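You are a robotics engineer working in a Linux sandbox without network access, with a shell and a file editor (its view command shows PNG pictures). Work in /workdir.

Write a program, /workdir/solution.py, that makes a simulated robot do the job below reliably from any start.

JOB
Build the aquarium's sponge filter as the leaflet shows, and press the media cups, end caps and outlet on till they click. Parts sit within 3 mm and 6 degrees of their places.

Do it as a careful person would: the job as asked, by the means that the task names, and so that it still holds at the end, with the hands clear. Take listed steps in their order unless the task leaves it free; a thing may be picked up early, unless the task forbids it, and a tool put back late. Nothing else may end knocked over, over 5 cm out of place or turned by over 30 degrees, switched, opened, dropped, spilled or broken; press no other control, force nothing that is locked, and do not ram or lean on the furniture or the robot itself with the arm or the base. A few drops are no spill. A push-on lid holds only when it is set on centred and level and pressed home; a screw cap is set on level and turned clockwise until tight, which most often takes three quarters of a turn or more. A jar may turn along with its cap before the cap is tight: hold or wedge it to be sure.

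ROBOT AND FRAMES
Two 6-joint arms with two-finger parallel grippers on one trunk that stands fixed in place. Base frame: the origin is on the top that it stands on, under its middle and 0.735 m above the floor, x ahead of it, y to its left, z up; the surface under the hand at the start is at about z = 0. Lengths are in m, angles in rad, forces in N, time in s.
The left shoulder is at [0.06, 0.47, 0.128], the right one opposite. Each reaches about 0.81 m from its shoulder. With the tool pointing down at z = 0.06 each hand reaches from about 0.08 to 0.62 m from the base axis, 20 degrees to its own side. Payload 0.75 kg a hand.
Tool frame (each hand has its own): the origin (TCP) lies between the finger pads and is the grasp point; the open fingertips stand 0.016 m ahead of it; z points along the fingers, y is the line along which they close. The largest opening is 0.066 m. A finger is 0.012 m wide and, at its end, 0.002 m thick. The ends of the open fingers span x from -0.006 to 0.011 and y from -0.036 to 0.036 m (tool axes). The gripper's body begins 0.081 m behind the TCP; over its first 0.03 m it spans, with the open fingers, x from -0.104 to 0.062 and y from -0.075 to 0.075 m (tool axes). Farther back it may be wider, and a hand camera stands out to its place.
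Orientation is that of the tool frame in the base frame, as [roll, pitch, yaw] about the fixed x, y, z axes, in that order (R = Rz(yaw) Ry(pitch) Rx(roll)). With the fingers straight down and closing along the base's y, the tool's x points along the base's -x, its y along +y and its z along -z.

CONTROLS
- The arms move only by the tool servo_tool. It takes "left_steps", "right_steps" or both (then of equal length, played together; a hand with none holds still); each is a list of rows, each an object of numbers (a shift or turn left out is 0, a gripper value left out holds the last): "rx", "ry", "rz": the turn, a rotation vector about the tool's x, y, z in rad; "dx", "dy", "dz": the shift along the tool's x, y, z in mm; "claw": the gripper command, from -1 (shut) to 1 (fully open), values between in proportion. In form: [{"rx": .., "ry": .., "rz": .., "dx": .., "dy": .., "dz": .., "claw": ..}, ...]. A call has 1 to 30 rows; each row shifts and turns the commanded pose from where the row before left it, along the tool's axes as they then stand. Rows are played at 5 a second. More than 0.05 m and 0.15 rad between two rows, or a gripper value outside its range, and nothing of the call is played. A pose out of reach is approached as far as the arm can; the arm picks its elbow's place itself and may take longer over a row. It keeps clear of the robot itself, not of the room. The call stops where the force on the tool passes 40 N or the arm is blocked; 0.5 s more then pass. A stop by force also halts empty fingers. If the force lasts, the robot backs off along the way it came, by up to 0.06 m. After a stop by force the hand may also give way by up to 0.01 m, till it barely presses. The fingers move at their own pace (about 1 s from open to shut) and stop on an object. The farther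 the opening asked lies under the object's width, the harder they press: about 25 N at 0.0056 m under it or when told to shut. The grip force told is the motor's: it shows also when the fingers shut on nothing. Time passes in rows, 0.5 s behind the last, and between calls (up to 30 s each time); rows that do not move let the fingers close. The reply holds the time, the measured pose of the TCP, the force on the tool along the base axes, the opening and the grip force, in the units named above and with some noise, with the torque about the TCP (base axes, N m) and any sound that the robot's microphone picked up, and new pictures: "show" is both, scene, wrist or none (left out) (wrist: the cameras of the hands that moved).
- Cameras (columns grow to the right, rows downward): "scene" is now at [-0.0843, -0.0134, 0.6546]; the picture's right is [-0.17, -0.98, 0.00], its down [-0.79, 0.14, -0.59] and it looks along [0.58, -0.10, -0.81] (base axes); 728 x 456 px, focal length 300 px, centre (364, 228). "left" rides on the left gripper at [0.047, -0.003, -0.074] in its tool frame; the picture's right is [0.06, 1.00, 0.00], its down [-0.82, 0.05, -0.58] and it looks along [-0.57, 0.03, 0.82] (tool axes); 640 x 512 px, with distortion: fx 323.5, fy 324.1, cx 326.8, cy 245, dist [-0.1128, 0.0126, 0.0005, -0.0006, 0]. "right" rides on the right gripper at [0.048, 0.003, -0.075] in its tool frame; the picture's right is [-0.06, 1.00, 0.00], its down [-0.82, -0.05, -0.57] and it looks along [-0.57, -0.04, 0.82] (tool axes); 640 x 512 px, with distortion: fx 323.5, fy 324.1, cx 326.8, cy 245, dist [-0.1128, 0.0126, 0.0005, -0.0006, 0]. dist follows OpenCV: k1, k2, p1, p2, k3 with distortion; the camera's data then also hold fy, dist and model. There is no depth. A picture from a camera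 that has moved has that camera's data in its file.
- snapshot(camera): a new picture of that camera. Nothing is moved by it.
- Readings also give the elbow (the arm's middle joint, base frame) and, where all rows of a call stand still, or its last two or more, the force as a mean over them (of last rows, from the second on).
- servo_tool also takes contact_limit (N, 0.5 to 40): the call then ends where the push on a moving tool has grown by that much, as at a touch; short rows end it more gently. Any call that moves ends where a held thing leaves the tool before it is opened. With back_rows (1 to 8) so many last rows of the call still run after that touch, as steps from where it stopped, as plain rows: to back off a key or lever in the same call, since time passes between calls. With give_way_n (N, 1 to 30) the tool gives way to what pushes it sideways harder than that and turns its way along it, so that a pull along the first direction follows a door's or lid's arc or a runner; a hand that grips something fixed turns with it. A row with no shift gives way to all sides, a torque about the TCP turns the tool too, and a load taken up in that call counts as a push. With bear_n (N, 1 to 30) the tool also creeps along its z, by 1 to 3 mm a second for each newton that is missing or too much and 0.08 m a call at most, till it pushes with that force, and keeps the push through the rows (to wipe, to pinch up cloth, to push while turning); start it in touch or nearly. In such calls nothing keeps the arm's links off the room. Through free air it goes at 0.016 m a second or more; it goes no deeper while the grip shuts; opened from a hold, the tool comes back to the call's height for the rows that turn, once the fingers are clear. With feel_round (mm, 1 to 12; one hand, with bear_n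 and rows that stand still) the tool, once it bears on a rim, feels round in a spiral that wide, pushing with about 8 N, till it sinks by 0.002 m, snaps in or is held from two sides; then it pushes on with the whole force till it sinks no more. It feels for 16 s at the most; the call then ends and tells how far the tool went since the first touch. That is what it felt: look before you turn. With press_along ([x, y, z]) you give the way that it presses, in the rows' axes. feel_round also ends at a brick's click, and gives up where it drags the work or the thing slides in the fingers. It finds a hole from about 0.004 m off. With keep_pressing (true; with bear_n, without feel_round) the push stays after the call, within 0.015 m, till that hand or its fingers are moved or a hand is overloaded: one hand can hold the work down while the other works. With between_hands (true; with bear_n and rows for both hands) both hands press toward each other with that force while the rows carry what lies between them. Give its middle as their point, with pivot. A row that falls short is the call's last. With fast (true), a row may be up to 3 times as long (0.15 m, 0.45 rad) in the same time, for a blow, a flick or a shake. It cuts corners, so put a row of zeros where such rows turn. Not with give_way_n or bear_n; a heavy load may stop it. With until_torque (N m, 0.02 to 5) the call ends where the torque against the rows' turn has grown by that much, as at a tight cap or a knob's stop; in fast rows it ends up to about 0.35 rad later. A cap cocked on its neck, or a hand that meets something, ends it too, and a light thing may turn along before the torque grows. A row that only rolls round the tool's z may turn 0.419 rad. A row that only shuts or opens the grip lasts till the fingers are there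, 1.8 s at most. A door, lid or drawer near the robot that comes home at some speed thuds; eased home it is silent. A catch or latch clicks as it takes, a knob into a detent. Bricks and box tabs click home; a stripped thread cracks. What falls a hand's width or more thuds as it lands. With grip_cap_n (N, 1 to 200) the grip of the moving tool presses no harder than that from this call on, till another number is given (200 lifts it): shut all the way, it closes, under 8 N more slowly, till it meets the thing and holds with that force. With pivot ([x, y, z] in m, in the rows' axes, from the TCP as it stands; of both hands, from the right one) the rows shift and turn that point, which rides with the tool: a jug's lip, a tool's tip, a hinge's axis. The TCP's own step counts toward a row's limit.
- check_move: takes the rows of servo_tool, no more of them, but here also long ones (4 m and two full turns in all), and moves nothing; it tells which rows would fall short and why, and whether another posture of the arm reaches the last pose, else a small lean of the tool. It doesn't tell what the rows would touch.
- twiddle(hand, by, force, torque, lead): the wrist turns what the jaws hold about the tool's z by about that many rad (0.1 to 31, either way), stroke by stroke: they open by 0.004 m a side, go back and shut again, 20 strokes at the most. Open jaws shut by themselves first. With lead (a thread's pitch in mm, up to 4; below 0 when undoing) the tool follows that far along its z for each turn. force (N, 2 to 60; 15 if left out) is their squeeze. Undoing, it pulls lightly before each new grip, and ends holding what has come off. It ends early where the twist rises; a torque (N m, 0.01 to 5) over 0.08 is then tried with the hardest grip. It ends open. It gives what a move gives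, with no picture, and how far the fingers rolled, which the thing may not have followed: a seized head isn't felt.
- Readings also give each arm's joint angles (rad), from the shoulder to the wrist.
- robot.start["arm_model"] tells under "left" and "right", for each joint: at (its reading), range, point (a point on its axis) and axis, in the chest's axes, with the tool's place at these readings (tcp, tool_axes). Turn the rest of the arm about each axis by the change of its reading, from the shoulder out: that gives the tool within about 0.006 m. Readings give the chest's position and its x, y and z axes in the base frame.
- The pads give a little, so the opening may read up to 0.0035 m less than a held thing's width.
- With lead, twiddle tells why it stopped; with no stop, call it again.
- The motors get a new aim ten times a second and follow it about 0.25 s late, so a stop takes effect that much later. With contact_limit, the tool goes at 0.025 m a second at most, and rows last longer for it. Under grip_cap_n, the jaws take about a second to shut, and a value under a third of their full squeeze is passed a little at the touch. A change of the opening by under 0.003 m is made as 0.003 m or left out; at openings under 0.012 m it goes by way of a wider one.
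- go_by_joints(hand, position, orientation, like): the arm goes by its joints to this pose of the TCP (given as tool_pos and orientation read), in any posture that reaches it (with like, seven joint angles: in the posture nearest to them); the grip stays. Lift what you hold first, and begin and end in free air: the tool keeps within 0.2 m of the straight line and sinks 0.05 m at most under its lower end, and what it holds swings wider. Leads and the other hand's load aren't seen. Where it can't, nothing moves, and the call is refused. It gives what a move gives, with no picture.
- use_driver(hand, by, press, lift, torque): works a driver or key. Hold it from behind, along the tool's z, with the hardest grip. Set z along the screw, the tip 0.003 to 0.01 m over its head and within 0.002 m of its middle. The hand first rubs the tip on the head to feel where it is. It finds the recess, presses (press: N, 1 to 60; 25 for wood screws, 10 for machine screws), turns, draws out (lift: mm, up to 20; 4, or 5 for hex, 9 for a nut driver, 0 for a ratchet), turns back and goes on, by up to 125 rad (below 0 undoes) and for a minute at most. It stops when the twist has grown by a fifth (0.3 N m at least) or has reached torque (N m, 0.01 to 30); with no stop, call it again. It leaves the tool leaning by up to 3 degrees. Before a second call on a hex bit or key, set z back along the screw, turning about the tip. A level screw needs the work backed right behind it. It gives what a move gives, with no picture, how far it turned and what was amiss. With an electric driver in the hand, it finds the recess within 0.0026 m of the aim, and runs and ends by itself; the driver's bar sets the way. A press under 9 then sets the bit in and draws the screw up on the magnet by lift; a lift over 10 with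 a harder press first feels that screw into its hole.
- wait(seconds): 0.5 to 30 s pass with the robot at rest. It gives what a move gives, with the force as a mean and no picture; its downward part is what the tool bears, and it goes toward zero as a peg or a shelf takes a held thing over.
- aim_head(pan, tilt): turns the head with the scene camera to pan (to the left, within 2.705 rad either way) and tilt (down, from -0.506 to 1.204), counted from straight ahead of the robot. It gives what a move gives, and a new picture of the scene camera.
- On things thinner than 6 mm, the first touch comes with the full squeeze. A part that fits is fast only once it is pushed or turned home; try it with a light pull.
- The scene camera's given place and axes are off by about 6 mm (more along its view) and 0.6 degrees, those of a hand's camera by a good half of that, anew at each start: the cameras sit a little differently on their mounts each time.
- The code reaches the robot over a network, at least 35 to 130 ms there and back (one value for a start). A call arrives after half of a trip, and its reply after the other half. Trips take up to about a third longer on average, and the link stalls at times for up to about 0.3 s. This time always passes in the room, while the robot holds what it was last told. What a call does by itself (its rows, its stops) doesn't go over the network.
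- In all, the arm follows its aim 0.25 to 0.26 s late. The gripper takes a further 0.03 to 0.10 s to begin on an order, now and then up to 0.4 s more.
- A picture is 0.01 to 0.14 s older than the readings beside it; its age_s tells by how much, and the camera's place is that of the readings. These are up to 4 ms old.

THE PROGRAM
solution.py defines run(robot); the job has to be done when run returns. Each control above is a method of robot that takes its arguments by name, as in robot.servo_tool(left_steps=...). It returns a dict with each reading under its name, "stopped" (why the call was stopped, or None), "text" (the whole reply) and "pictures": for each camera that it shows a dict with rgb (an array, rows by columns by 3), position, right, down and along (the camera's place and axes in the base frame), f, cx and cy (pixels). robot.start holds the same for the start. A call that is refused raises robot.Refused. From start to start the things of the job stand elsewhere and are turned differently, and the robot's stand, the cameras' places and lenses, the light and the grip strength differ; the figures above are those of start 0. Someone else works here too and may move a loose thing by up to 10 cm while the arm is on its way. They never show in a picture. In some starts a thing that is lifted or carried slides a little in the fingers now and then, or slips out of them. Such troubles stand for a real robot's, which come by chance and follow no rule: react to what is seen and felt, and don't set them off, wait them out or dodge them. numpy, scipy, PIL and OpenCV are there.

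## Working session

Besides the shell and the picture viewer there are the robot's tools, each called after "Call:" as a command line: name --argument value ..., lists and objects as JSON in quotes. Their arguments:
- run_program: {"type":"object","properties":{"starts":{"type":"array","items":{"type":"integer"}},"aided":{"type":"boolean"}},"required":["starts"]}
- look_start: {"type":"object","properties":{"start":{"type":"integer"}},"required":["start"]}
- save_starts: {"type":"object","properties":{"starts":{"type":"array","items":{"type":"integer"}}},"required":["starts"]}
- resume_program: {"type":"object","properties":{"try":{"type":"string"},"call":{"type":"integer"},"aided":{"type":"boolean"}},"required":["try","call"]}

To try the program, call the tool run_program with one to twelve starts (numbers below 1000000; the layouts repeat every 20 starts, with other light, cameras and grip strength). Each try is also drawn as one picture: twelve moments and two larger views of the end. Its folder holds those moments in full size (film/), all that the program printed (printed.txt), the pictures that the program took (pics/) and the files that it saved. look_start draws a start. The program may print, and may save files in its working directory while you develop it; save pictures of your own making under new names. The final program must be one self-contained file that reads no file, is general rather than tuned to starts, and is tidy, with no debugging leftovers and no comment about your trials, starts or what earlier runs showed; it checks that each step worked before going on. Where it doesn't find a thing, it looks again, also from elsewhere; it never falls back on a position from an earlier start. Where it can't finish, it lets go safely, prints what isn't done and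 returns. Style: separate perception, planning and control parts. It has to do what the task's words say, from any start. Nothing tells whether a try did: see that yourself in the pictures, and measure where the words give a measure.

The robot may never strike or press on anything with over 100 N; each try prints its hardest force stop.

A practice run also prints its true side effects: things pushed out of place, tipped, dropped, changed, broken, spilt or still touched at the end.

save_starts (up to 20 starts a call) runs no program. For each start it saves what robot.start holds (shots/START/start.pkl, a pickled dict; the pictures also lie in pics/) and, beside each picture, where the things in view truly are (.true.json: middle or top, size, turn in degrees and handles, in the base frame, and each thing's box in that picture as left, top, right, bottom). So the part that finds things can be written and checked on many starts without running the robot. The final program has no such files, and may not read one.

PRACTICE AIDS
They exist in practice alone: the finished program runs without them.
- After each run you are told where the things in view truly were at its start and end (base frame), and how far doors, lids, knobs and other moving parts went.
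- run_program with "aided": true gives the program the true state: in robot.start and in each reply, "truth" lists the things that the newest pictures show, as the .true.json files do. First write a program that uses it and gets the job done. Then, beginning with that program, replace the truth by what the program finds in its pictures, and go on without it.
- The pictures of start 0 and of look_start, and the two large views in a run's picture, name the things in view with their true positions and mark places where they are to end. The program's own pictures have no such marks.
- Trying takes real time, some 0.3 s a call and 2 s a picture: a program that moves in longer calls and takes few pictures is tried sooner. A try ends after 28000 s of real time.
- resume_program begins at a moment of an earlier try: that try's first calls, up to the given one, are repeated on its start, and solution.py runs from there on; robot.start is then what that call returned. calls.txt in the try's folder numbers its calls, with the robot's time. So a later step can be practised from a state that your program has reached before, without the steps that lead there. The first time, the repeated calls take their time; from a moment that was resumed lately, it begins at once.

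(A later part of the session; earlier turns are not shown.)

```bash
cd /workdir/dev && wc -l p*.py harness.py && cat build.sh && cat p1_geom.py p2_solid.py p3_parts.py
```

```text
  106 p1_geom.py
  101 p2_solid.py
  136 p3_parts.py
  237 p4_edges.py
  214 p5_belief.py
  146 p6_find.py
  202 p7_world.py
  314 p8_plan.py
  105 p9_control.py
  273 pa_job.py
   18 plan1.py
   14 plan2.py
   12 plan3.py
   99 harness.py
 1977 total
#!/bin/bash
# build.sh [extra files]: concatenates the pieces into solution.py
cd /workdir/dev; cat p[0-9a-z]_*.py "$@" > ../solution.py; python3 -m py_compile ../solution.py && wc -l ../solution.py
import copy
from collections import Counter, namedtuple
from dataclasses import dataclass
from functools import cache
from itertools import product

import cv2
import numpy as np
from scipy import ndimage
from scipy.linalg import block_diag
from scipy.spatial import ConvexHull
from scipy.spatial.transform import Rotation

MM = 1e-3
DEG = np.pi / 180
X, Y, Z = np.eye(3)


# ======================================================================
# Geometry.  Poses are 4 x 4 matrices; a twist is (shift, turn).
# ======================================================================

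def unit(v):
    return v / np.maximum(np.linalg.norm(v, axis=-1, keepdims=True), 1e-12)


def skew(v):
    return np.array([[0, -v[2], v[1]], [v[2], 0, -v[0]], [-v[1], v[0], 0]])


def turn(vector):
    """Rotation matrix of a rotation vector."""
    return cv2.Rodrigues(np.asarray(vector, float))[0]


def turn_vector(rotation):
    return Rotation.from_matrix(rotation).as_rotvec()


def turn_between(a, b):
    """The shortest rotation that takes direction a to direction b."""
    axis = np.cross(a, b)
    return turn(unit(axis) * np.arctan2(np.linalg.norm(axis), a @ b))


def pose(position=(0, 0, 0), rotation=np.eye(3)):
    result = np.eye(4)
    result[:3, :3], result[:3, 3] = rotation, position
    return result


def inverse(frame):
    return pose(-frame[:3, :3].T @ frame[:3, 3], frame[:3, :3].T)


def transform(frame, points):
    """Points (n x 3) carried by one frame, or by each of a stack of frames."""
    moved = np.asarray(points) @ np.swapaxes(frame[..., :3, :3], -1, -2)
    return moved + (frame[:3, 3] if frame.ndim == 2 else frame[..., None, :3, 3])


def shifted(frame, shift):
    result = frame.copy()
    result[..., :3, 3] += shift
    return result


def about(axis, angle):
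    """A pose, or a stack of them, turned about a unit axis through the origin."""
    angle, cross = np.asarray(angle)[..., None, None], np.pad(skew(axis), (0, 1))
    return np.eye(4) + np.sin(angle) * cross + (1 - np.cos(angle)) * cross @ cross


def nudged(frame, twist):
    """The frame shifted, and turned about its own origin, in its parent's axes."""
    return pose(frame[:3, 3] + twist[:3], turn(twist[3:]) @ frame[:3, :3])


def twist_between(start, end):
    """The twist for which nudged(start, twist) is end."""
    return np.r_[end[:3, 3] - start[:3, 3], turn_vector(end[:3, :3] @ start[:3, :3].T)]


def lever(offset):
    """Maps a twist about one point to the twist about a point this far from it."""
    result = np.eye(6)
    result[:3, 3:] = -skew(offset)
    return result


def both(rotation):
    """The rotation applied to both halves of a twist."""
    return np.kron(np.eye(2), rotation)


def spread(shift, angle):
    """Covariance of a twist from standard deviations in mm and degrees."""
    return np.diag(np.r_[np.ones(3) * shift * MM, np.ones(3) * angle * DEG] ** 2)


def tilt_of(frame):
    return np.arccos(np.clip(frame[2, 2], -1, 1))


def upright(frame):
    return tilt_of(frame) < 8 * DEG


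# ======================================================================
# Models: every thing is a few convex solids of known size and colour.
# ======================================================================

# Paints as (brightness, greenness, blueness), counted from the board's: see shade().
LOOKS = {
    "room": (0.15, -0.15, 0.05), "unsure": (-0.6, -0.05, 0.1), "board": (0, 0, 0),
    "wood": (-0.05, -0.43, -0.25), "bore": (-0.9, -0.41, -0.2), "finger": (-1.25, -0.1, 0.05),
    "black": (-1.08, -0.06, 0.14), "slate": (-0.7, -0.06, 0.18), "media": (-0.25, -0.09, 0),
    "green": (-0.6, 1.1, -0.32), "deep green": (-1.6, 1.0, -0.2), "clear green": (-0.18, 0.37, -0.16),
    "blue": (-0.52, 0.6, 0.7), "deep blue": (-1.35, 0.44, 0.69),
}
PAINTS, SHADES = list(LOOKS), np.array(list(LOOKS.values()), np.float32)
FAR = 30 * MM


class Solid:
    """A convex solid, with the planes of its faces and the edges between them."""

    def __init__(self, points, paint, top=None):
        points = np.asarray(points, float)
        hull = ConvexHull(points)
        planes, face = np.unique(hull.equations.round(6) + 0.0, axis=0, return_inverse=True)
        face = face.ravel()
        self.normals, self.offsets = planes[:, :3], -planes[:, 3]
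        self.paint = np.where(self.normals[:, 2] > 0.99, PAINTS.index(top or paint), PAINTS.index(paint))
        edges = [(*np.delete(hull.simplices[i], k), face[i], face[j])
                 for i, row in enumerate(hull.neighbors) for k, j in enumerate(row)
                 if i < j and face[i] != face[j]]
        edges = np.array(edges)
        self.ends, self.sides = points[edges[:, :2]], edges[:, 2:]
        self.triangles, self.faces = points[hull.simplices], face
        self.centre = (points.min(0) + points.max(0)) / 2
        self.radius = np.linalg.norm(points - self.centre, axis=1).max()

    def moved(self, frame):
        """A copy of the solid, carried to another place."""
        other = copy.copy(self)
        other.normals = self.normals @ frame[:3, :3].T
        other.offsets = self.offsets + other.normals @ frame[:3, 3]
        other.ends, other.triangles, other.centre = (
            transform(frame, p) for p in (self.ends, self.triangles, self.centre))
        return other

    def skin(self, spacing):
        """Points spread over the surface, with the corners among them."""
        n = int(2 * self.radius / spacing) + 2
        shares = np.array([(i, j, n - i - j) for i in range(n + 1) for j in range(n + 1 - i)]) / n
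        corners = np.unique(self.triangles.reshape(-1, 3), axis=0)
        points = np.vstack([corners, (shares @ self.triangles).reshape(-1, 3)])
        chosen = np.unique(np.floor(points / spacing), axis=0, return_index=True)[1]
        return points[np.union1d(chosen, np.arange(8))]

    def gap(self, points):
        """Distance of points from the solid (below zero inside it), up to FAR."""
        result = np.full(points.shape[:-1], FAR)
        near = ((points - self.centre) ** 2).sum(-1) < (self.radius + FAR) ** 2
        result[near] = (points[near] @ self.normals.T - self.offsets).max(1).clip(None, FAR)
        return result

    def outline(self, eye):
        """The edges that show from the eye: the contour, and where two paints meet."""
        facing = (self.normals @ eye > self.offsets)[self.sides]
        paints = self.paint[self.sides]
        contour = facing[:, 0] != facing[:, 1]
        return self.ends[contour | (facing.all(1) & (paints[:, 0] != paints[:, 1]))]

    def cast(self, eye, rays):
        """For unit rays from the eye: which of them hit, how far off, and on what paint."""
        to_centre = self.centre - eye
        near = np.flatnonzero(to_centre @ to_centre - (rays @ to_centre) ** 2 < self.radius ** 2)
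        slope = rays[near] @ self.normals.T
        with np.errstate(divide="ignore", invalid="ignore"):
            reach = (self.offsets - self.normals @ eye) / slope
        entry = np.where(slope < 0, reach, -np.inf)
        face, depth = entry.argmax(1), entry.max(1, initial=-np.inf)
        hit = (depth > 0) & (depth < np.where(slope >= 0, reach, np.inf).min(1, initial=np.inf))
        return near[hit], depth[hit], self.paint[face[hit]]


def lathe(rings, paint, top=None, sides=40):
    """A solid of revolution from (radius, height) pairs in mm."""
    angles = np.arange(sides) * 2 * np.pi / sides
    points = [(r * np.cos(a), r * np.sin(a), z) for r, z in rings for a in angles]
    return Solid(np.array(points) * MM, paint, top)


def disc(radius, height, paint):
    """The look of a hole in a flat face."""
    return lathe([(radius, height - 0.05), (radius, height + 0.05)], paint)


def box(low, high, paint, top=None, rounding=0.0):
    """A box between two corners in mm, with its edges rounded."""
    corners = np.array([(x, y, z) for x in (-1, 1) for y in (-1, 1) for z in (-1, 1)])
    middle, half = np.add(low, high) / 2, np.subtract(high, low) / 2 - rounding
    fan = unit(np.array([(i, j, 3 - i - j) for i in range(4) for j in range(4 - i)], float))
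    points = middle + corners[:, None] * (half + rounding * fan)
    return Solid(points.reshape(-1, 3) * MM, paint, top)


class Shape:
    """Solids in a common frame, and points on them for checks of clearance."""

    def __init__(self, solids, spacing=8):
        self.solids = solids
        self.points = np.vstack([solid.skin(spacing * MM) for solid in solids])
        self.centre = (self.points.min(0) + self.points.max(0)) / 2
        self.reach = np.linalg.norm(self.points - self.centre, axis=1).max()


Grip = namedtuple("Grip", "frames width cost")
ALL_ROUND = about(Z, np.arange(0, 360, 15) * DEG)


def grip_at(height, width, cost=0.0, turns=ALL_ROUND, aside=0.0):
    """A place to take a part (mm).  The jaws close along the y axis of any of the turns."""
    return Grip(pose(np.array([aside, 0, height]) * MM) @ turns, width * MM, cost)


class Kind(Shape):
    """A sort of thing.  Its frame is in the middle of its underside, z along its axis.

    `lying` lists how else it can be set down than upright, and `fallen` how else it may be found,
    both as (tilt, roll about its axis) in degrees.
    A keyed thing is one that does not look the same from all round.
    """

    def __init__(self, name, count, paint, solids, grips=(), lying=(), fallen=(), keyed=False, spacing=8):
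        super().__init__(solids, spacing)
        self.name, self.count, self.paint = name, count, PAINTS.index(paint)
        self.grips, self.keyed, self.steady = grips, keyed, 1 + len(lying)
        turns = [about(Y, tilt * DEG) @ about(Z, roll * DEG) for tilt, roll in ((0, 0), *lying, *fallen)]
        self.rests = [self._set_down(frame) for frame in turns]
        self.samples = self._sample_surface(int(100 + 1200 * self.reach))

    def _sample_surface(self, count):
        """Points spread evenly over the outer surface, with their normals and paints."""
        corners = np.vstack([solid.triangles for solid in self.solids])
        areas = np.linalg.norm(np.cross(corners[:, 1] - corners[:, 0], corners[:, 2] - corners[:, 0]), axis=1)
        random = np.random.default_rng(0)
        chosen = np.searchsorted(np.cumsum(areas), (np.arange(count) + 0.5) / count * areas.sum())
        points = np.einsum("nk,nkj->nj", random.dirichlet(np.ones(3), count), corners[chosen])
        normals = np.vstack([solid.normals[solid.faces] for solid in self.solids])[chosen]
        paints = np.concatenate([solid.paint[solid.faces] for solid in self.solids])[chosen]
        outer = np.min([solid.gap(points + 0.5 * MM * normals) for solid in self.solids], 0) > 0
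        return points[outer], normals[outer], paints[outer]

    def _set_down(self, frame):
        """The turned part standing on z = 0, with its middle over the origin."""
        middle, lowest = transform(frame, self.centre), transform(frame, self.points)[:, 2].min()
        return shifted(frame, -np.r_[middle[:2], lowest])


BOARD_TOP = 9 * MM
FOOT_TOP = 24.2 * MM
STUD_PITCH = 64.2
SPOUT = pose((0, 0, 22.6 * MM), turn(-Y * np.pi / 2))

FOOT = Kind("foot", 1, "slate", [box((-34.9, -100, 0), (34.9, 100, 24.2), "slate", rounding=5)] + [
    solid.moved(pose((0, y * MM, 0))) for y in (-STUD_PITCH, 0, STUD_PITCH)
    for solid in (lathe([(7.9, 24.2), (7.9, 33.1), (6.6, 34.4)], "green"), disc(4.9, 34.4, "slate"))
], keyed=True)
CUP = Kind("media cup", 2, "slate", [
    lathe([(25, 0), (25, 10)], "slate"), lathe([(24.4, 10), (24.4, 18)], "unsure"),
    lathe([(24.4, 18), (24.4, 34)], "media"), lathe([(25, 34), (25, 46)], "slate"), disc(8.3, 46, "black"),
], [grip_at(36, 50), grip_at(26, 50, 1)], [(90, 0)])
TUBE = Kind("lift tube", 1, "clear green", [
    lathe([(13.3, 0), (13.3, 16.4), (9.7, 20)], "black"),
    lathe([(8.7, 20), (8.7, 159), (7.7, 160)], "clear green"),
], [grip_at(80, 17.4), grip_at(60, 17.4, 0.5), grip_at(100, 17.4, 1), grip_at(125, 17.4, 3)], [(91.8, 0)])
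STRAINER = Kind("strainer", 2, "green", [
    lathe([(6.6, 0), (7.6, 1), (7.6, 11.5)], "green"), lathe([(13.9, 11.5), (13.9, 15.2)], "green"),
    lathe([(7.9, 15.2), (7.9, 85.2), (6.8, 86.3)], "green"),
], [grip_at(45, 15.8), grip_at(60, 15.8, 0.5), grip_at(74, 15.8, 1.5)], [(94.8, 0)], [(68, 0)])
SPONGE = Kind("sponge", 2, "blue", [
    lathe([(25.7, 0), (25.7, 60.2)], "blue"), disc(8.3, 60.2, "deep blue"), disc(8.3, 0, "deep blue"),
], [grip_at(42, 51.4), grip_at(30, 51.4, 0.5)], [(90, 0)])
CAP = Kind("end cap", 2, "black", [lathe([(13.85, 0), (13.85, 16.3), (12.2, 18)], "black")],
           [grip_at(11, 27.7)], [(90, 0)])
OUTLET = Kind("outlet", 1, "green", [
    lathe([(13.5, 0), (13.5, 31.1), (9.6, 35)], "green"), disc(9.1, 0, "deep green"),
    lathe([(8.25, 0), (8.25, 26.1)], "green").moved(SPOUT), disc(6.7, 26.1, "black").moved(SPOUT),
], [grip_at(22.6, 27, 0, about(Z, [0, np.pi])), grip_at(22.6, 39.6, 0, about(Z, [-np.pi / 2, np.pi / 2]), -6.3),
    grip_at(17.5, 35, 1, about(X, [-np.pi / 2, np.pi / 2]))],
    [(90, 100), (90, -100)], [(180, 0)], keyed=True)
BLOCK = Kind("block", 2, "wood", [box((-20.1, -20.1, 0), (20.1, 20.1, 13.6), "wood"), disc(9, 13.6, "bore")],
             keyed=True)
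BOARD = Kind("board", 1, "board", [box((-162, -439.5, -9), (162, 439.5, 0), "board")], keyed=True, spacing=40)
PARTS = (CUP, TUBE, STRAINER, SPONGE, CAP, OUTLET)
KINDS = (BOARD, BLOCK, FOOT, *PARTS)

TABLE = Shape([box((-150, -700, -20), (800, 700, 0), "wood")], 400)
LEAFLET_ROOM = Shape([Solid(np.array([(x, y, z) for y in (-440, 440) for x, z in (
    (184, -9), (334, 256), (420, 256), (420, -9))]) * MM, "room")], 200)


@dataclass(eq=False)
class Step:
    kind: Kind
    seat: np.ndarray
    depth: float
    clicks: bool


def steps_for(kind, studs, height, depth, clicks):
    """Where parts belong in the foot's frame, and how far they slide on to get there (mm)."""
    return [Step(kind, pose(np.array([0, stud * STUD_PITCH, height]) * MM), depth * MM, clicks)
            for stud in studs]


STEPS = (steps_for(CUP, (1, -1), 24.2, 10.2, True) + steps_for(TUBE, (0,), 24.2, 10.2, False)
         + steps_for(STRAINER, (1, -1), 58.7, 11.5, False) + steps_for(SPONGE, (1, -1), 73.9, 71.1, False)
         + steps_for(CAP, (1, -1), 134.5, 10.5, True) + steps_for(OUTLET, (0,), 172.2, 12, True))


def finger(side):
    """One finger in the tool's frame with the jaws shut: blade, root and knuckle."""
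    tip = [(x, y, 16.6) for x in (-2.4, 7.6) for y in (0, 1.6)]
    waist = [(-21.6, 5.3, -36.6), (-21.6, 20, -36.6), (18.2, 5.3, -36.6), (18.2, 25.1, -36.6)]
    root = [(x, y, -74) for x in (-35, 19.7) for y in (9.1, 29)]
    knuckle = [(16.1 + 10.9 * np.cos(a), y, 10.9 * np.sin(a) - 50)
               for a in np.arange(16) * np.pi / 8 for y in (6.5, 30.5)]
    return Shape([Solid(np.array(corners) * (MM, side * MM, MM), "finger")
                  for corners in (tip + waist, waist + root, knuckle)], 7)


FINGERS = {side: finger(side) for side in (-1, 1)}
WIDEST = 66 * MM
PAD = np.array([2.6, 0, 11]) * MM
PALM = Shape([box(low, high, "unsure") for low, high in (
    ((-28, -76, -112), (28, 76, -77)), ((30, -16, -102), (64, 16, -72)),
    ((-106, -38, -155), (-25, 38, -84)), ((-32, -35, -225), (32, 35, -112)))], 12)
FOREARM = Shape([box((-38, -45, -30), (38, 45, 320), "unsure")], 25)
UPPER_ARM = Shape([box((-85, -60, -40), (45, 60, 330), "unsure")], 40)
```

```bash
cd /workdir/dev && cat p4_edges.py p5_belief.py
```

```text
# ======================================================================
# Perception, part 1: matching a model's outline to a picture.
# ======================================================================

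PIXEL_CENTRE = 0.5
FEWEST_EDGE_POINTS = 10
EDGE_NOISE = 0.6


def shade(rgb):
    """Brightness and two hue measures, whose differences do not depend on the light."""
    r, g, b = np.moveaxis(np.log(np.asarray(rgb, np.float32) + 10), -1, 0)
    return np.stack([(r + g + b) / 3, 1.6 * (g - r), 1.3 * (b - g)], -1)


class Picture:
    """An image with its lens, and the camera's pose as the robot reports it."""

    def __init__(self, camera, data):
        self.camera = camera
        self.rgb = np.asarray(data["rgb"], np.float32)
        self.size = np.array(self.rgb.shape[1::-1])
        self.focal = np.array([data["f"], data.get("fy", data["f"])])
        self.centre = np.array([data["cx"], data["cy"]]) - PIXEL_CENTRE
        self.dist = np.array(data.get("dist", np.zeros(5)), float)
        axes = np.array([data["right"], data["down"], data["along"]], float).T
        self.reported = pose(data["position"], Rotation.from_matrix(axes).as_matrix())
        self.shades = shade(self.rgb)
        self._gradients = {}

    def _warp(self, xy):
        k1, k2, p1, p2, k3 = self.dist
        x, y = xy[..., 0], xy[..., 1]
        r2 = np.minimum(x * x + y * y, 3.0)
        radial = 1 + r2 * (k1 + r2 * (k2 + r2 * k3))
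        return np.stack([x * radial + 2 * p1 * x * y + p2 * (r2 + 2 * x * x),
                         y * radial + 2 * p2 * x * y + p1 * (r2 + 2 * y * y)], -1)

    def project(self, points):
        """Pixels of points in the camera's frame."""
        return self._warp(points[..., :2] / np.maximum(points[..., 2:], 1e-4)) * self.focal + self.centre

    def rays(self, pixels):
        """Unit rays through pixels, in the camera's frame."""
        seen = (pixels - self.centre) / self.focal
        xy = seen.copy()
        for _ in range(10 if self.dist.any() else 0):
            xy += seen - self._warp(xy)
        return unit(np.concatenate([xy, np.ones_like(xy[..., :1])], -1))

    def inside(self, pixels, margin=3):
        return ((pixels > margin) & (pixels < self.size - 1 - margin)).all(-1)

    def sample(self, pixels):
        pixels = pixels.astype(np.float32)
        return cv2.remap(self.rgb, pixels[..., 0], pixels[..., 1], cv2.INTER_CUBIC,
                         borderMode=cv2.BORDER_REPLICATE).clip(0)

    def gradients(self, blur):
        """Slopes of the shades to the right and downward, scaled to the height of a step."""
        if blur not in self._gradients:
            smooth = cv2.GaussianBlur(self.shades, (0, 0), blur) * (2.5 * np.hypot(blur, 0.8) / 8)
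            slopes = np.stack([cv2.Sobel(smooth, -1, 1, 0), cv2.Sobel(smooth, -1, 0, 1)], 2)
            slopes[[0, -1]] = slopes[:, [0, -1]] = 0
            self._gradients[blur] = slopes
        return self._gradients[blur]


def cast(things, rays):
    """First hits of camera rays on things, given as (solids, pose in the camera's frame).

    Returns for each ray the index of the thing (-1 for none), the distance and the paint.
    """
    which, paint = np.full(len(rays), -1), np.zeros(len(rays), int)
    depth = np.full(len(rays), np.inf)
    for index, (solids, frame) in enumerate(things):
        eye, local = inverse(frame)[:3, 3], rays @ frame[:3, :3]
        for solid in solids:
            hit, distance, colour = solid.cast(eye, local)
            nearer = distance < depth[hit]
            hit = hit[nearer]
            which[hit], depth[hit], paint[hit] = index, distance[nearer], colour[nearer]
    return which, depth, paint


class Outline:
    """Points on the visible edges of one thing, each with the step in colour to expect."""

    def __init__(self, picture, solids, frame, others, spacing=2.0, most=200):
        self.picture = picture
        eye = inverse(frame)[:3, 3]
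        ends = np.concatenate([solid.outline(eye) for solid in solids])
        points, along = self._spread(ends, frame, spacing, most)
        seen = transform(frame, points)
        pixels = picture.project(seen)
        tangent = unit(picture.project(seen + 1e-5 * along @ frame[:3, :3].T) - pixels)
        normals = tangent[:, ::-1] * (1, -1)
        probes = pixels[:, None] + normals[:, None] * np.array([-2.0, -0.4, 0.4, 2.0])[:, None]
        hits = cast([(solids, frame)] + others, picture.rays(probes.reshape(-1, 2)))
        which, depth, paint = (h.reshape(-1, 4) for h in hits)
        step = SHADES[paint[:, 2]] - SHADES[paint[:, 1]]
        keep = (((which[:, 1:3] == 0).any(1))
                & (depth[:, 1:3].max(1) > np.linalg.norm(seen, axis=1) - 1.5 * MM)
                & (paint[:, 0] == paint[:, 1]) & (paint[:, 2] == paint[:, 3])
                & (paint != PAINTS.index("unsure")).all(1) & (np.linalg.norm(step, axis=1) > 0.3))
        self.points, self.pixels, self.normals = points[keep], pixels[keep], normals[keep]
        self.step, self.paints = step[keep], paint[keep, 1:3]

    def _spread(self, ends, frame, spacing, most):
        """Evenly spaced points (and directions) on those parts of the edges that are in view."""
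        cuts = np.ceil(np.linalg.norm(ends[:, 1] - ends[:, 0], axis=1) / (6 * MM)).astype(int)
        edge = np.repeat(np.arange(len(ends)), cuts)
        piece = (ends[edge, 1] - ends[edge, 0]) / cuts[edge, None]
        start = ends[edge, 0] + piece * (np.arange(len(edge)) - (np.cumsum(cuts) - cuts)[edge])[:, None]
        a, b = (self.picture.project(transform(frame, p)) for p in (start, start + piece))
        length = np.linalg.norm(b - a, axis=1) * (self.picture.inside(a) & self.picture.inside(b))
        total = np.cumsum(length)
        spacing = max(spacing, total[-1] / (2 * most))
        marks = np.arange(spacing / 2, total[-1], spacing)
        at = np.searchsorted(total, marks)
        share = 1 - (total[at] - marks) / length[at]
        return start[at] + share[:, None] * piece[at], unit(piece[at])

    def __len__(self):
        return len(self.points)

    def motion(self, frame):
        """How each point moves in the picture (px) for a twist of the thing: n x 2 x 6."""
        seen = transform(frame, self.points)
        moved = self.picture.project(seen[:, None] + 1e-6 * np.eye(3)) - self.picture.project(seen)[:, None]
        shift = moved.transpose(0, 2, 1) / 1e-6
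        return np.concatenate([shift, np.cross((seen - frame[:3, 3])[:, None], shift)], 2)

    def _likeness(self, found, step):
        """From 0 to 1: how well steps of shade found in the picture answer the expected ones."""
        size = np.linalg.norm(step, axis=-1)
        along = (found * step).sum(-1) / size
        agree = along / (np.linalg.norm(found, axis=-1) + 0.03)
        return np.tanh(np.clip(along, 0, None) / (0.45 * size)) * np.clip(2 * agree - 0.7, 0, 1)

    def rate(self, moves, chosen, blur):
        """Mean likeness of the chosen points under each of many trial moves (trials x n x 2)."""
        at = np.clip(np.rint(self.pixels[chosen] + moves), 0, self.picture.size - 1).astype(int)
        slopes = self.picture.gradients(blur)[at[..., 1], at[..., 0]]
        n = self.normals[chosen, :, None].astype(np.float32)
        across = slopes[:, :, 0] * n[:, 0] + slopes[:, :, 1] * n[:, 1]
        askew = slopes[:, :, 0] * n[:, 1] - slopes[:, :, 1] * n[:, 0]
        a2, b2 = (across ** 2).sum(-1), (askew ** 2).sum(-1)
        return (self._likeness(across, self.step[chosen]) * (a2 / (a2 + 2 * b2 + 1e-6))).mean(1)

    def search(self, reach):
        """Likeness of the edges found along each normal, and their exact offsets (px)."""
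        offsets = np.arange(-2 * reach - 6, 2 * reach + 7) / 2
        line = self.pixels[:, None] + offsets[:, None] * self.normals[:, None]
        side = self.normals[:, None, ::-1] * (1, -1)
        profile = sum(self.picture.sample(line + s * side) for s in (-1, 0, 1)) / 3
        tones = ndimage.uniform_filter1d(shade(profile), 3, axis=1)
        likeness = self._likeness(np.roll(tones, -3, 1) - np.roll(tones, 3, 1), self.step[:, None])
        rise = np.roll(profile, -3, 1) - np.roll(profile, 3, 1)
        slope = ndimage.gaussian_filter1d(profile, 1.3, axis=1, order=1)
        before, here, after = ((np.roll(slope, s, 1) * rise).sum(2) for s in (1, 0, -1))
        peak = (here > 0) & (here >= before) & (here > after)
        exact = offsets + peak * 0.25 * (before - after) / np.minimum(before - 2 * here + after, -1e-6)
        return (likeness * peak * self.picture.inside(line, 1))[:, 6:-6], exact[:, 6:-6]


class Match:
    """The pose of a thing in the camera's frame, fitted to the picture's edges.

    It starts from an expected pose and its covariance.  `quality` is the share of the
    outline that was found; `info` and `pull` are the normal equations of the edges alone.
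    """

    def __init__(self, picture, solids, frame, covariance, others):
        self.frame, self.quality, self.count, self.good = frame, 0.0, 0, False
        self.info, self.pull, self.surprise = np.zeros((6, 6)), np.zeros(6), 0.0
        covariance = covariance + spread(0.15, 0.15)
        prior = np.linalg.inv(covariance)
        outline = Outline(picture, solids, frame, others)
        if len(outline) < FEWEST_EDGE_POINTS:
            return
        self.frame = nudged(frame, self._rough(outline, frame, np.linalg.cholesky(covariance)))
        for reach, widths in ((5, (3.0, 2.0, 1.4, 1.0)), (3, (1.4, 1.0, 0.7, 0.7))):
            outline = Outline(picture, solids, self.frame, others)
            if len(outline) < FEWEST_EDGE_POINTS:
                self.quality = 0.0
                return
            self._refine(outline, prior, twist_between(self.frame, frame), reach, widths)
        miss = twist_between(frame, self.frame)
        self.surprise = np.sqrt(miss @ prior @ miss)

    def evidence(self):
        """The pose that the edges alone speak for, and rows that weigh a twist away from it."""
        scale = np.sqrt(np.diag(spread(1, 1)))
        sizes, modes = np.linalg.eigh(self.info * np.outer(scale, scale))
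        sizes, modes = sizes[sizes > 0.02], modes[:, sizes > 0.02]
        twist = scale * (modes @ (modes.T @ (scale * self.pull) / sizes))
        return (modes * np.sqrt(sizes)).T / scale, nudged(self.frame, twist)

    @staticmethod
    def _rough(outline, frame, root):
        """The best of many random twists, narrowed down from blurred to sharp edges."""
        random = np.random.default_rng(0)
        chosen = np.unique(np.linspace(0, len(outline) - 1, 70).astype(int))
        motion = (outline.motion(frame)[chosen] @ root).reshape(-1, 6)
        _, sizes, modes = np.linalg.svd(motion / np.sqrt(len(chosen)), full_matrices=False)
        if sizes[0] < 0.7:
            return np.zeros(6)
        motion = (motion @ modes.T).astype(np.float32)
        blurs = (4, 2, 1) if sizes[0] > 8 else (2, 1) if sizes[0] > 2 else (1,)
        count = int(np.clip(12 * np.prod(1 + 1.2 * sizes / blurs[0]), 200, 5000))
        trials = random.normal(size=(count, 6)) * np.where(sizes > blurs[0] / 3, 1.35, 0)
        for blur in blurs + (1,):
            moves = (trials.astype(np.float32) @ motion.T).reshape(len(trials), -1, 2)
            merit = outline.rate(moves, chosen, blur) - 0.004 * (trials ** 2).sum(1)
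            best = trials[np.argsort(-merit)[:20]]
            jitter = random.normal(size=(25, 20, 6)) * np.minimum(0.6 * blur / sizes, 0.6)
            trials = np.vstack([best, (best + jitter).reshape(-1, 6)])
        return root @ modes.T @ best[0]

    def _refine(self, outline, prior, to_expected, reach, widths):
        """Robust least squares on the edges near the outline."""
        likeness, offsets = outline.search(reach)
        slopes = np.einsum("nk,nkj->nj", outline.normals, outline.motion(self.frame))
        twist, rows = np.zeros(6), np.arange(len(outline))
        for width in widths:
            misses = offsets - (slopes @ twist)[:, None]
            weights = likeness * np.exp(-0.5 * (misses / width) ** 2)
            pick = weights.argmax(1)
            weight, offset = weights[rows, pick], offsets[rows, pick]
            weighted = slopes.T * (weight / EDGE_NOISE ** 2)
            self.info, pull = weighted @ slopes, weighted @ offset
            twist = np.linalg.solve(self.info + prior, pull + prior @ to_expected)
        self.frame, self.pull = nudged(self.frame, twist), pull - self.info @ twist
        self.quality, self.count = np.minimum(weight / 0.5, 1).mean(), len(outline)


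# ======================================================================
# Perception, part 2: one Kalman filter for the poses of arms, cameras and things.
# ======================================================================

class Belief:
    """The joint uncertainty of its members.  It also stands for the base frame."""

    pose = np.eye(4)

    def __init__(self):
        self.covariance, self.members = np.zeros((0, 0)), []

    def enrol(self, member, covariance):
        first = len(self.covariance)
        self.covariance = block_diag(self.covariance, covariance)
        self.members.append(member)
        return slice(first, len(self.covariance))

    def slopes(self):
        return np.zeros((6, len(self.covariance)))

    def restate(self, slot, slopes, noise=0.0):
        """Makes the errors in a slot a linear function of all present errors, plus noise."""
        self.covariance[slot] = slopes @ self.covariance
        self.covariance[:, slot] = self.covariance @ slopes.T
        self.covariance[slot, slot] += noise

    def update(self, measure, noise):
        """Takes in a measurement; measure() gives its slopes and what is still unexplained."""
        total = np.zeros(len(self.covariance))
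        for _ in range(3):
            slopes, miss = measure()
            shared = self.covariance @ slopes.T
            gain = np.linalg.solve(slopes @ shared + noise, shared.T).T
            change = gain @ (miss + slopes @ total) - total
            total += change
            for member in self.members:
                member.correct(change[member.slot])
        self.covariance -= gain @ shared.T
        self.covariance = (self.covariance + self.covariance.T) / 2


class Frame:
    """A frame with an uncertain pose in its parent."""

    def __init__(self, belief, parent, local, covariance):
        self.belief, self.parent, self.local = belief, parent, local
        self.slot = belief.enrol(self, covariance)

    @property
    def pose(self):
        return self.parent.pose @ self.local

    def correct(self, change):
        self.local = nudged(self.local, change)

    def slopes(self):
        """How the pose in the base frame depends on the filter's errors."""
        axes = self.parent.pose[:3, :3]
        result = lever(axes @ self.local[:3, 3]) @ self.parent.slopes()
        result[:, self.slot] += both(axes)
        return result

    def seen_from(self, other):
        """The pose in another frame, and its slopes."""
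        own, base = self.pose, other.pose
        slopes = self.slopes() - lever(own[:3, 3] - base[:3, 3]) @ other.slopes()
        return inverse(base) @ own, both(base[:3, :3].T) @ slopes

    def doubt_from(self, other):
        slopes = self.seen_from(other)[1]
        return slopes @ self.belief.covariance @ slopes.T

    def measure(self, other, local, rows, noise):
        """Takes in that the pose in another frame is `local`, as far as `rows` tell it."""
        def explain():
            expected, slopes = self.seen_from(other)
            return rows @ slopes, rows @ twist_between(expected, local)
        self.belief.update(explain, noise)

    def attach(self, parent):
        """From now on the frame moves with another parent."""
        self.local, slopes = self.seen_from(parent)
        self.belief.restate(self.slot, slopes)
        self.parent = parent

    def place(self, parent, local, covariance):
        """Forgets the old pose for a new one."""
        self.parent, self.local = parent, local
        self.belief.restate(self.slot, self.belief.slopes(), covariance)

    def loosen(self, covariance, pivot=np.zeros(3)):
        """Allows for a move of this size, in the parent's axes and about a point of the frame."""
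        carry = lever(-self.local[:3, :3] @ pivot)
        self.belief.covariance[self.slot, self.slot] += carry @ covariance @ carry.T

    def fade(self, kept, covariance):
        """Lets part of a passing error go, and a new one come."""
        slopes = self.belief.slopes()
        slopes[:, self.slot] = kept * np.eye(6)
        self.belief.restate(self.slot, slopes, (1 - kept ** 2) * covariance)
        self.local = nudged(np.eye(4), kept * twist_between(np.eye(4), self.local))


class Body(Frame):
    """A thing in the room."""

    def __init__(self, kind, belief, parent, local, covariance):
        super().__init__(belief, parent, local, covariance)
        self.kind = kind


class Chain:
    """The kinematics of an arm: waist, shoulder, elbow, forearm roll, wrist and tool roll."""

    AXES = (Z, Y, Y, Z, Y, Z)
    LOW = np.array([-150, -60, 24, -150, 14, -167]) * DEG
    HIGH = np.array([150, 75, 155, 150, 119, 167]) * DEG

    def __init__(self, model, chest):
        joints = np.array(model["point"] + [model["tcp"]])[[1, 3, 5, 7]] + chest
        self.shoulder = joints[0]
        self.upper, self.fore, self.hand = np.linalg.norm(np.diff(joints, axis=0), axis=1)

    def frames(self, angles):
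        """The frame behind each joint, and that of the tool; for one posture or a stack."""
        frame, result = pose(self.shoulder), []
        for index, length in enumerate((0, 0, self.upper, 0, self.fore, 0)):
            frame = frame @ pose(length * Z) @ about(self.AXES[index], angles[..., index])
            result.append(frame)
        return result + [frame @ pose(self.hand * Z)]

    def tool(self, angles):
        return self.frames(angles)[-1]

    def solve(self, tool):
        """Joint angles, elbow up, for one pose or a stack.  Out of reach the arm stretches."""
        wrist = tool[..., :3, 3] - self.hand * tool[..., :3, 2] - self.shoulder
        x, y, z = np.moveaxis(wrist, -1, 0)
        cosine = (x * x + y * y + z * z - self.upper ** 2 - self.fore ** 2) / (2 * self.upper * self.fore)
        waist, elbow = np.arctan2(y, x), np.arccos(np.clip(cosine, -1, 1))
        shoulder = (np.arctan2(np.hypot(x, y), z)
                    - np.arctan2(self.fore * np.sin(elbow), self.upper + self.fore * np.cos(elbow)))
        rest = about(Y, -shoulder - elbow) @ about(Z, -waist) @ tool
        return np.stack([waist, shoulder, elbow, np.arctan2(rest[..., 1, 2], rest[..., 0, 2]),
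                         np.arccos(np.clip(rest[..., 2, 2], -1, 1)),
                         np.arctan2(rest[..., 2, 1], -rest[..., 2, 0])], -1)

    def room(self, angles):
        """How far the joint nearest to its limit is from it."""
        return np.minimum(angles - self.LOW, self.HIGH - angles).min(-1)

    def jacobian(self, angles):
        *joints, tool = self.frames(angles)
        axes = np.array([frame[:3, :3] @ axis for frame, axis in zip(joints, self.AXES)])
        arms = tool[:3, 3] - np.array([frame[:3, 3] for frame in joints])
        return np.hstack([np.cross(axes, arms), axes]).T

    def weight(self, angles):
        """Rough torque of the arm's weight on each joint, as a share of its largest."""
        _, upper, fore, _, hand, _, _ = self.frames(angles)
        lean = [np.cross(frame[..., :3, 2], -Z) for frame in (upper, fore, hand)]
        loads = (0.55 * lean[0] + 0.35 * lean[1] + 0.1 * lean[2], 0.8 * lean[1] + 0.2 * lean[2], lean[2])
        result = np.zeros(np.shape(angles))
        for joint, frame, load in zip((1, 2, 4), (upper, fore, hand), loads):
            result[..., joint] = (frame[..., :3, 1] * load).sum(-1)
        return result


class Linkage:
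    """Where an arm truly is: offsets and sag of its joints, shifts of its base and tool."""

    PRIOR = np.diag(np.r_[[2 * DEG] * 3, [3 * DEG] * 3, [0.5 * DEG] * 6, [6 * MM] * 3, [1.5 * MM] * 3] ** 2)

    def __init__(self, belief, chain):
        self.belief, self.chain, self.errors = belief, chain, np.zeros(len(self.PRIOR))
        self.slot = belief.enrol(self, self.PRIOR)
        self.set(np.zeros(6))

    def set(self, read):
        """Takes the joint angles as they are read."""
        offsets, sag, base, tool = np.split(self.errors, [6, 12, 15])
        self.read, self.weight = read, self.chain.weight(read)
        self.angles = read + offsets + sag * self.weight
        self.pose = pose(base) @ self.chain.tool(self.angles) @ pose(tool)
        self._slopes = None

    def correct(self, change):
        self.errors += change
        self.set(self.read)

    def slopes(self):
        if self._slopes is None:
            joints, shift = self.chain.jacobian(self.angles), np.eye(6, 3)
            self._slopes = np.hstack([joints, joints * self.weight, shift, shift @ self.pose[:3, :3]])
        result = self.belief.slopes()
        result[:, self.slot] = self._slopes
        return result

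    def solve(self, frame):
        """The true joint angles for a pose, or a stack of them."""
        return self.chain.solve(pose(-self.errors[12:15]) @ frame @ pose(-self.errors[15:]))

    def frames(self, angles):
        """The true frames of upper arm, forearm and tool at true joint angles."""
        _, upper, _, fore, _, _, tool = (pose(self.errors[12:15]) @ f for f in self.chain.frames(angles))
        return upper, fore, tool @ pose(self.errors[15:])

    def as_read(self, angles):
        """What the joints would read at these true angles."""
        rough = angles - self.errors[:6]
        return rough - self.errors[6:12] * self.chain.weight(rough)
```

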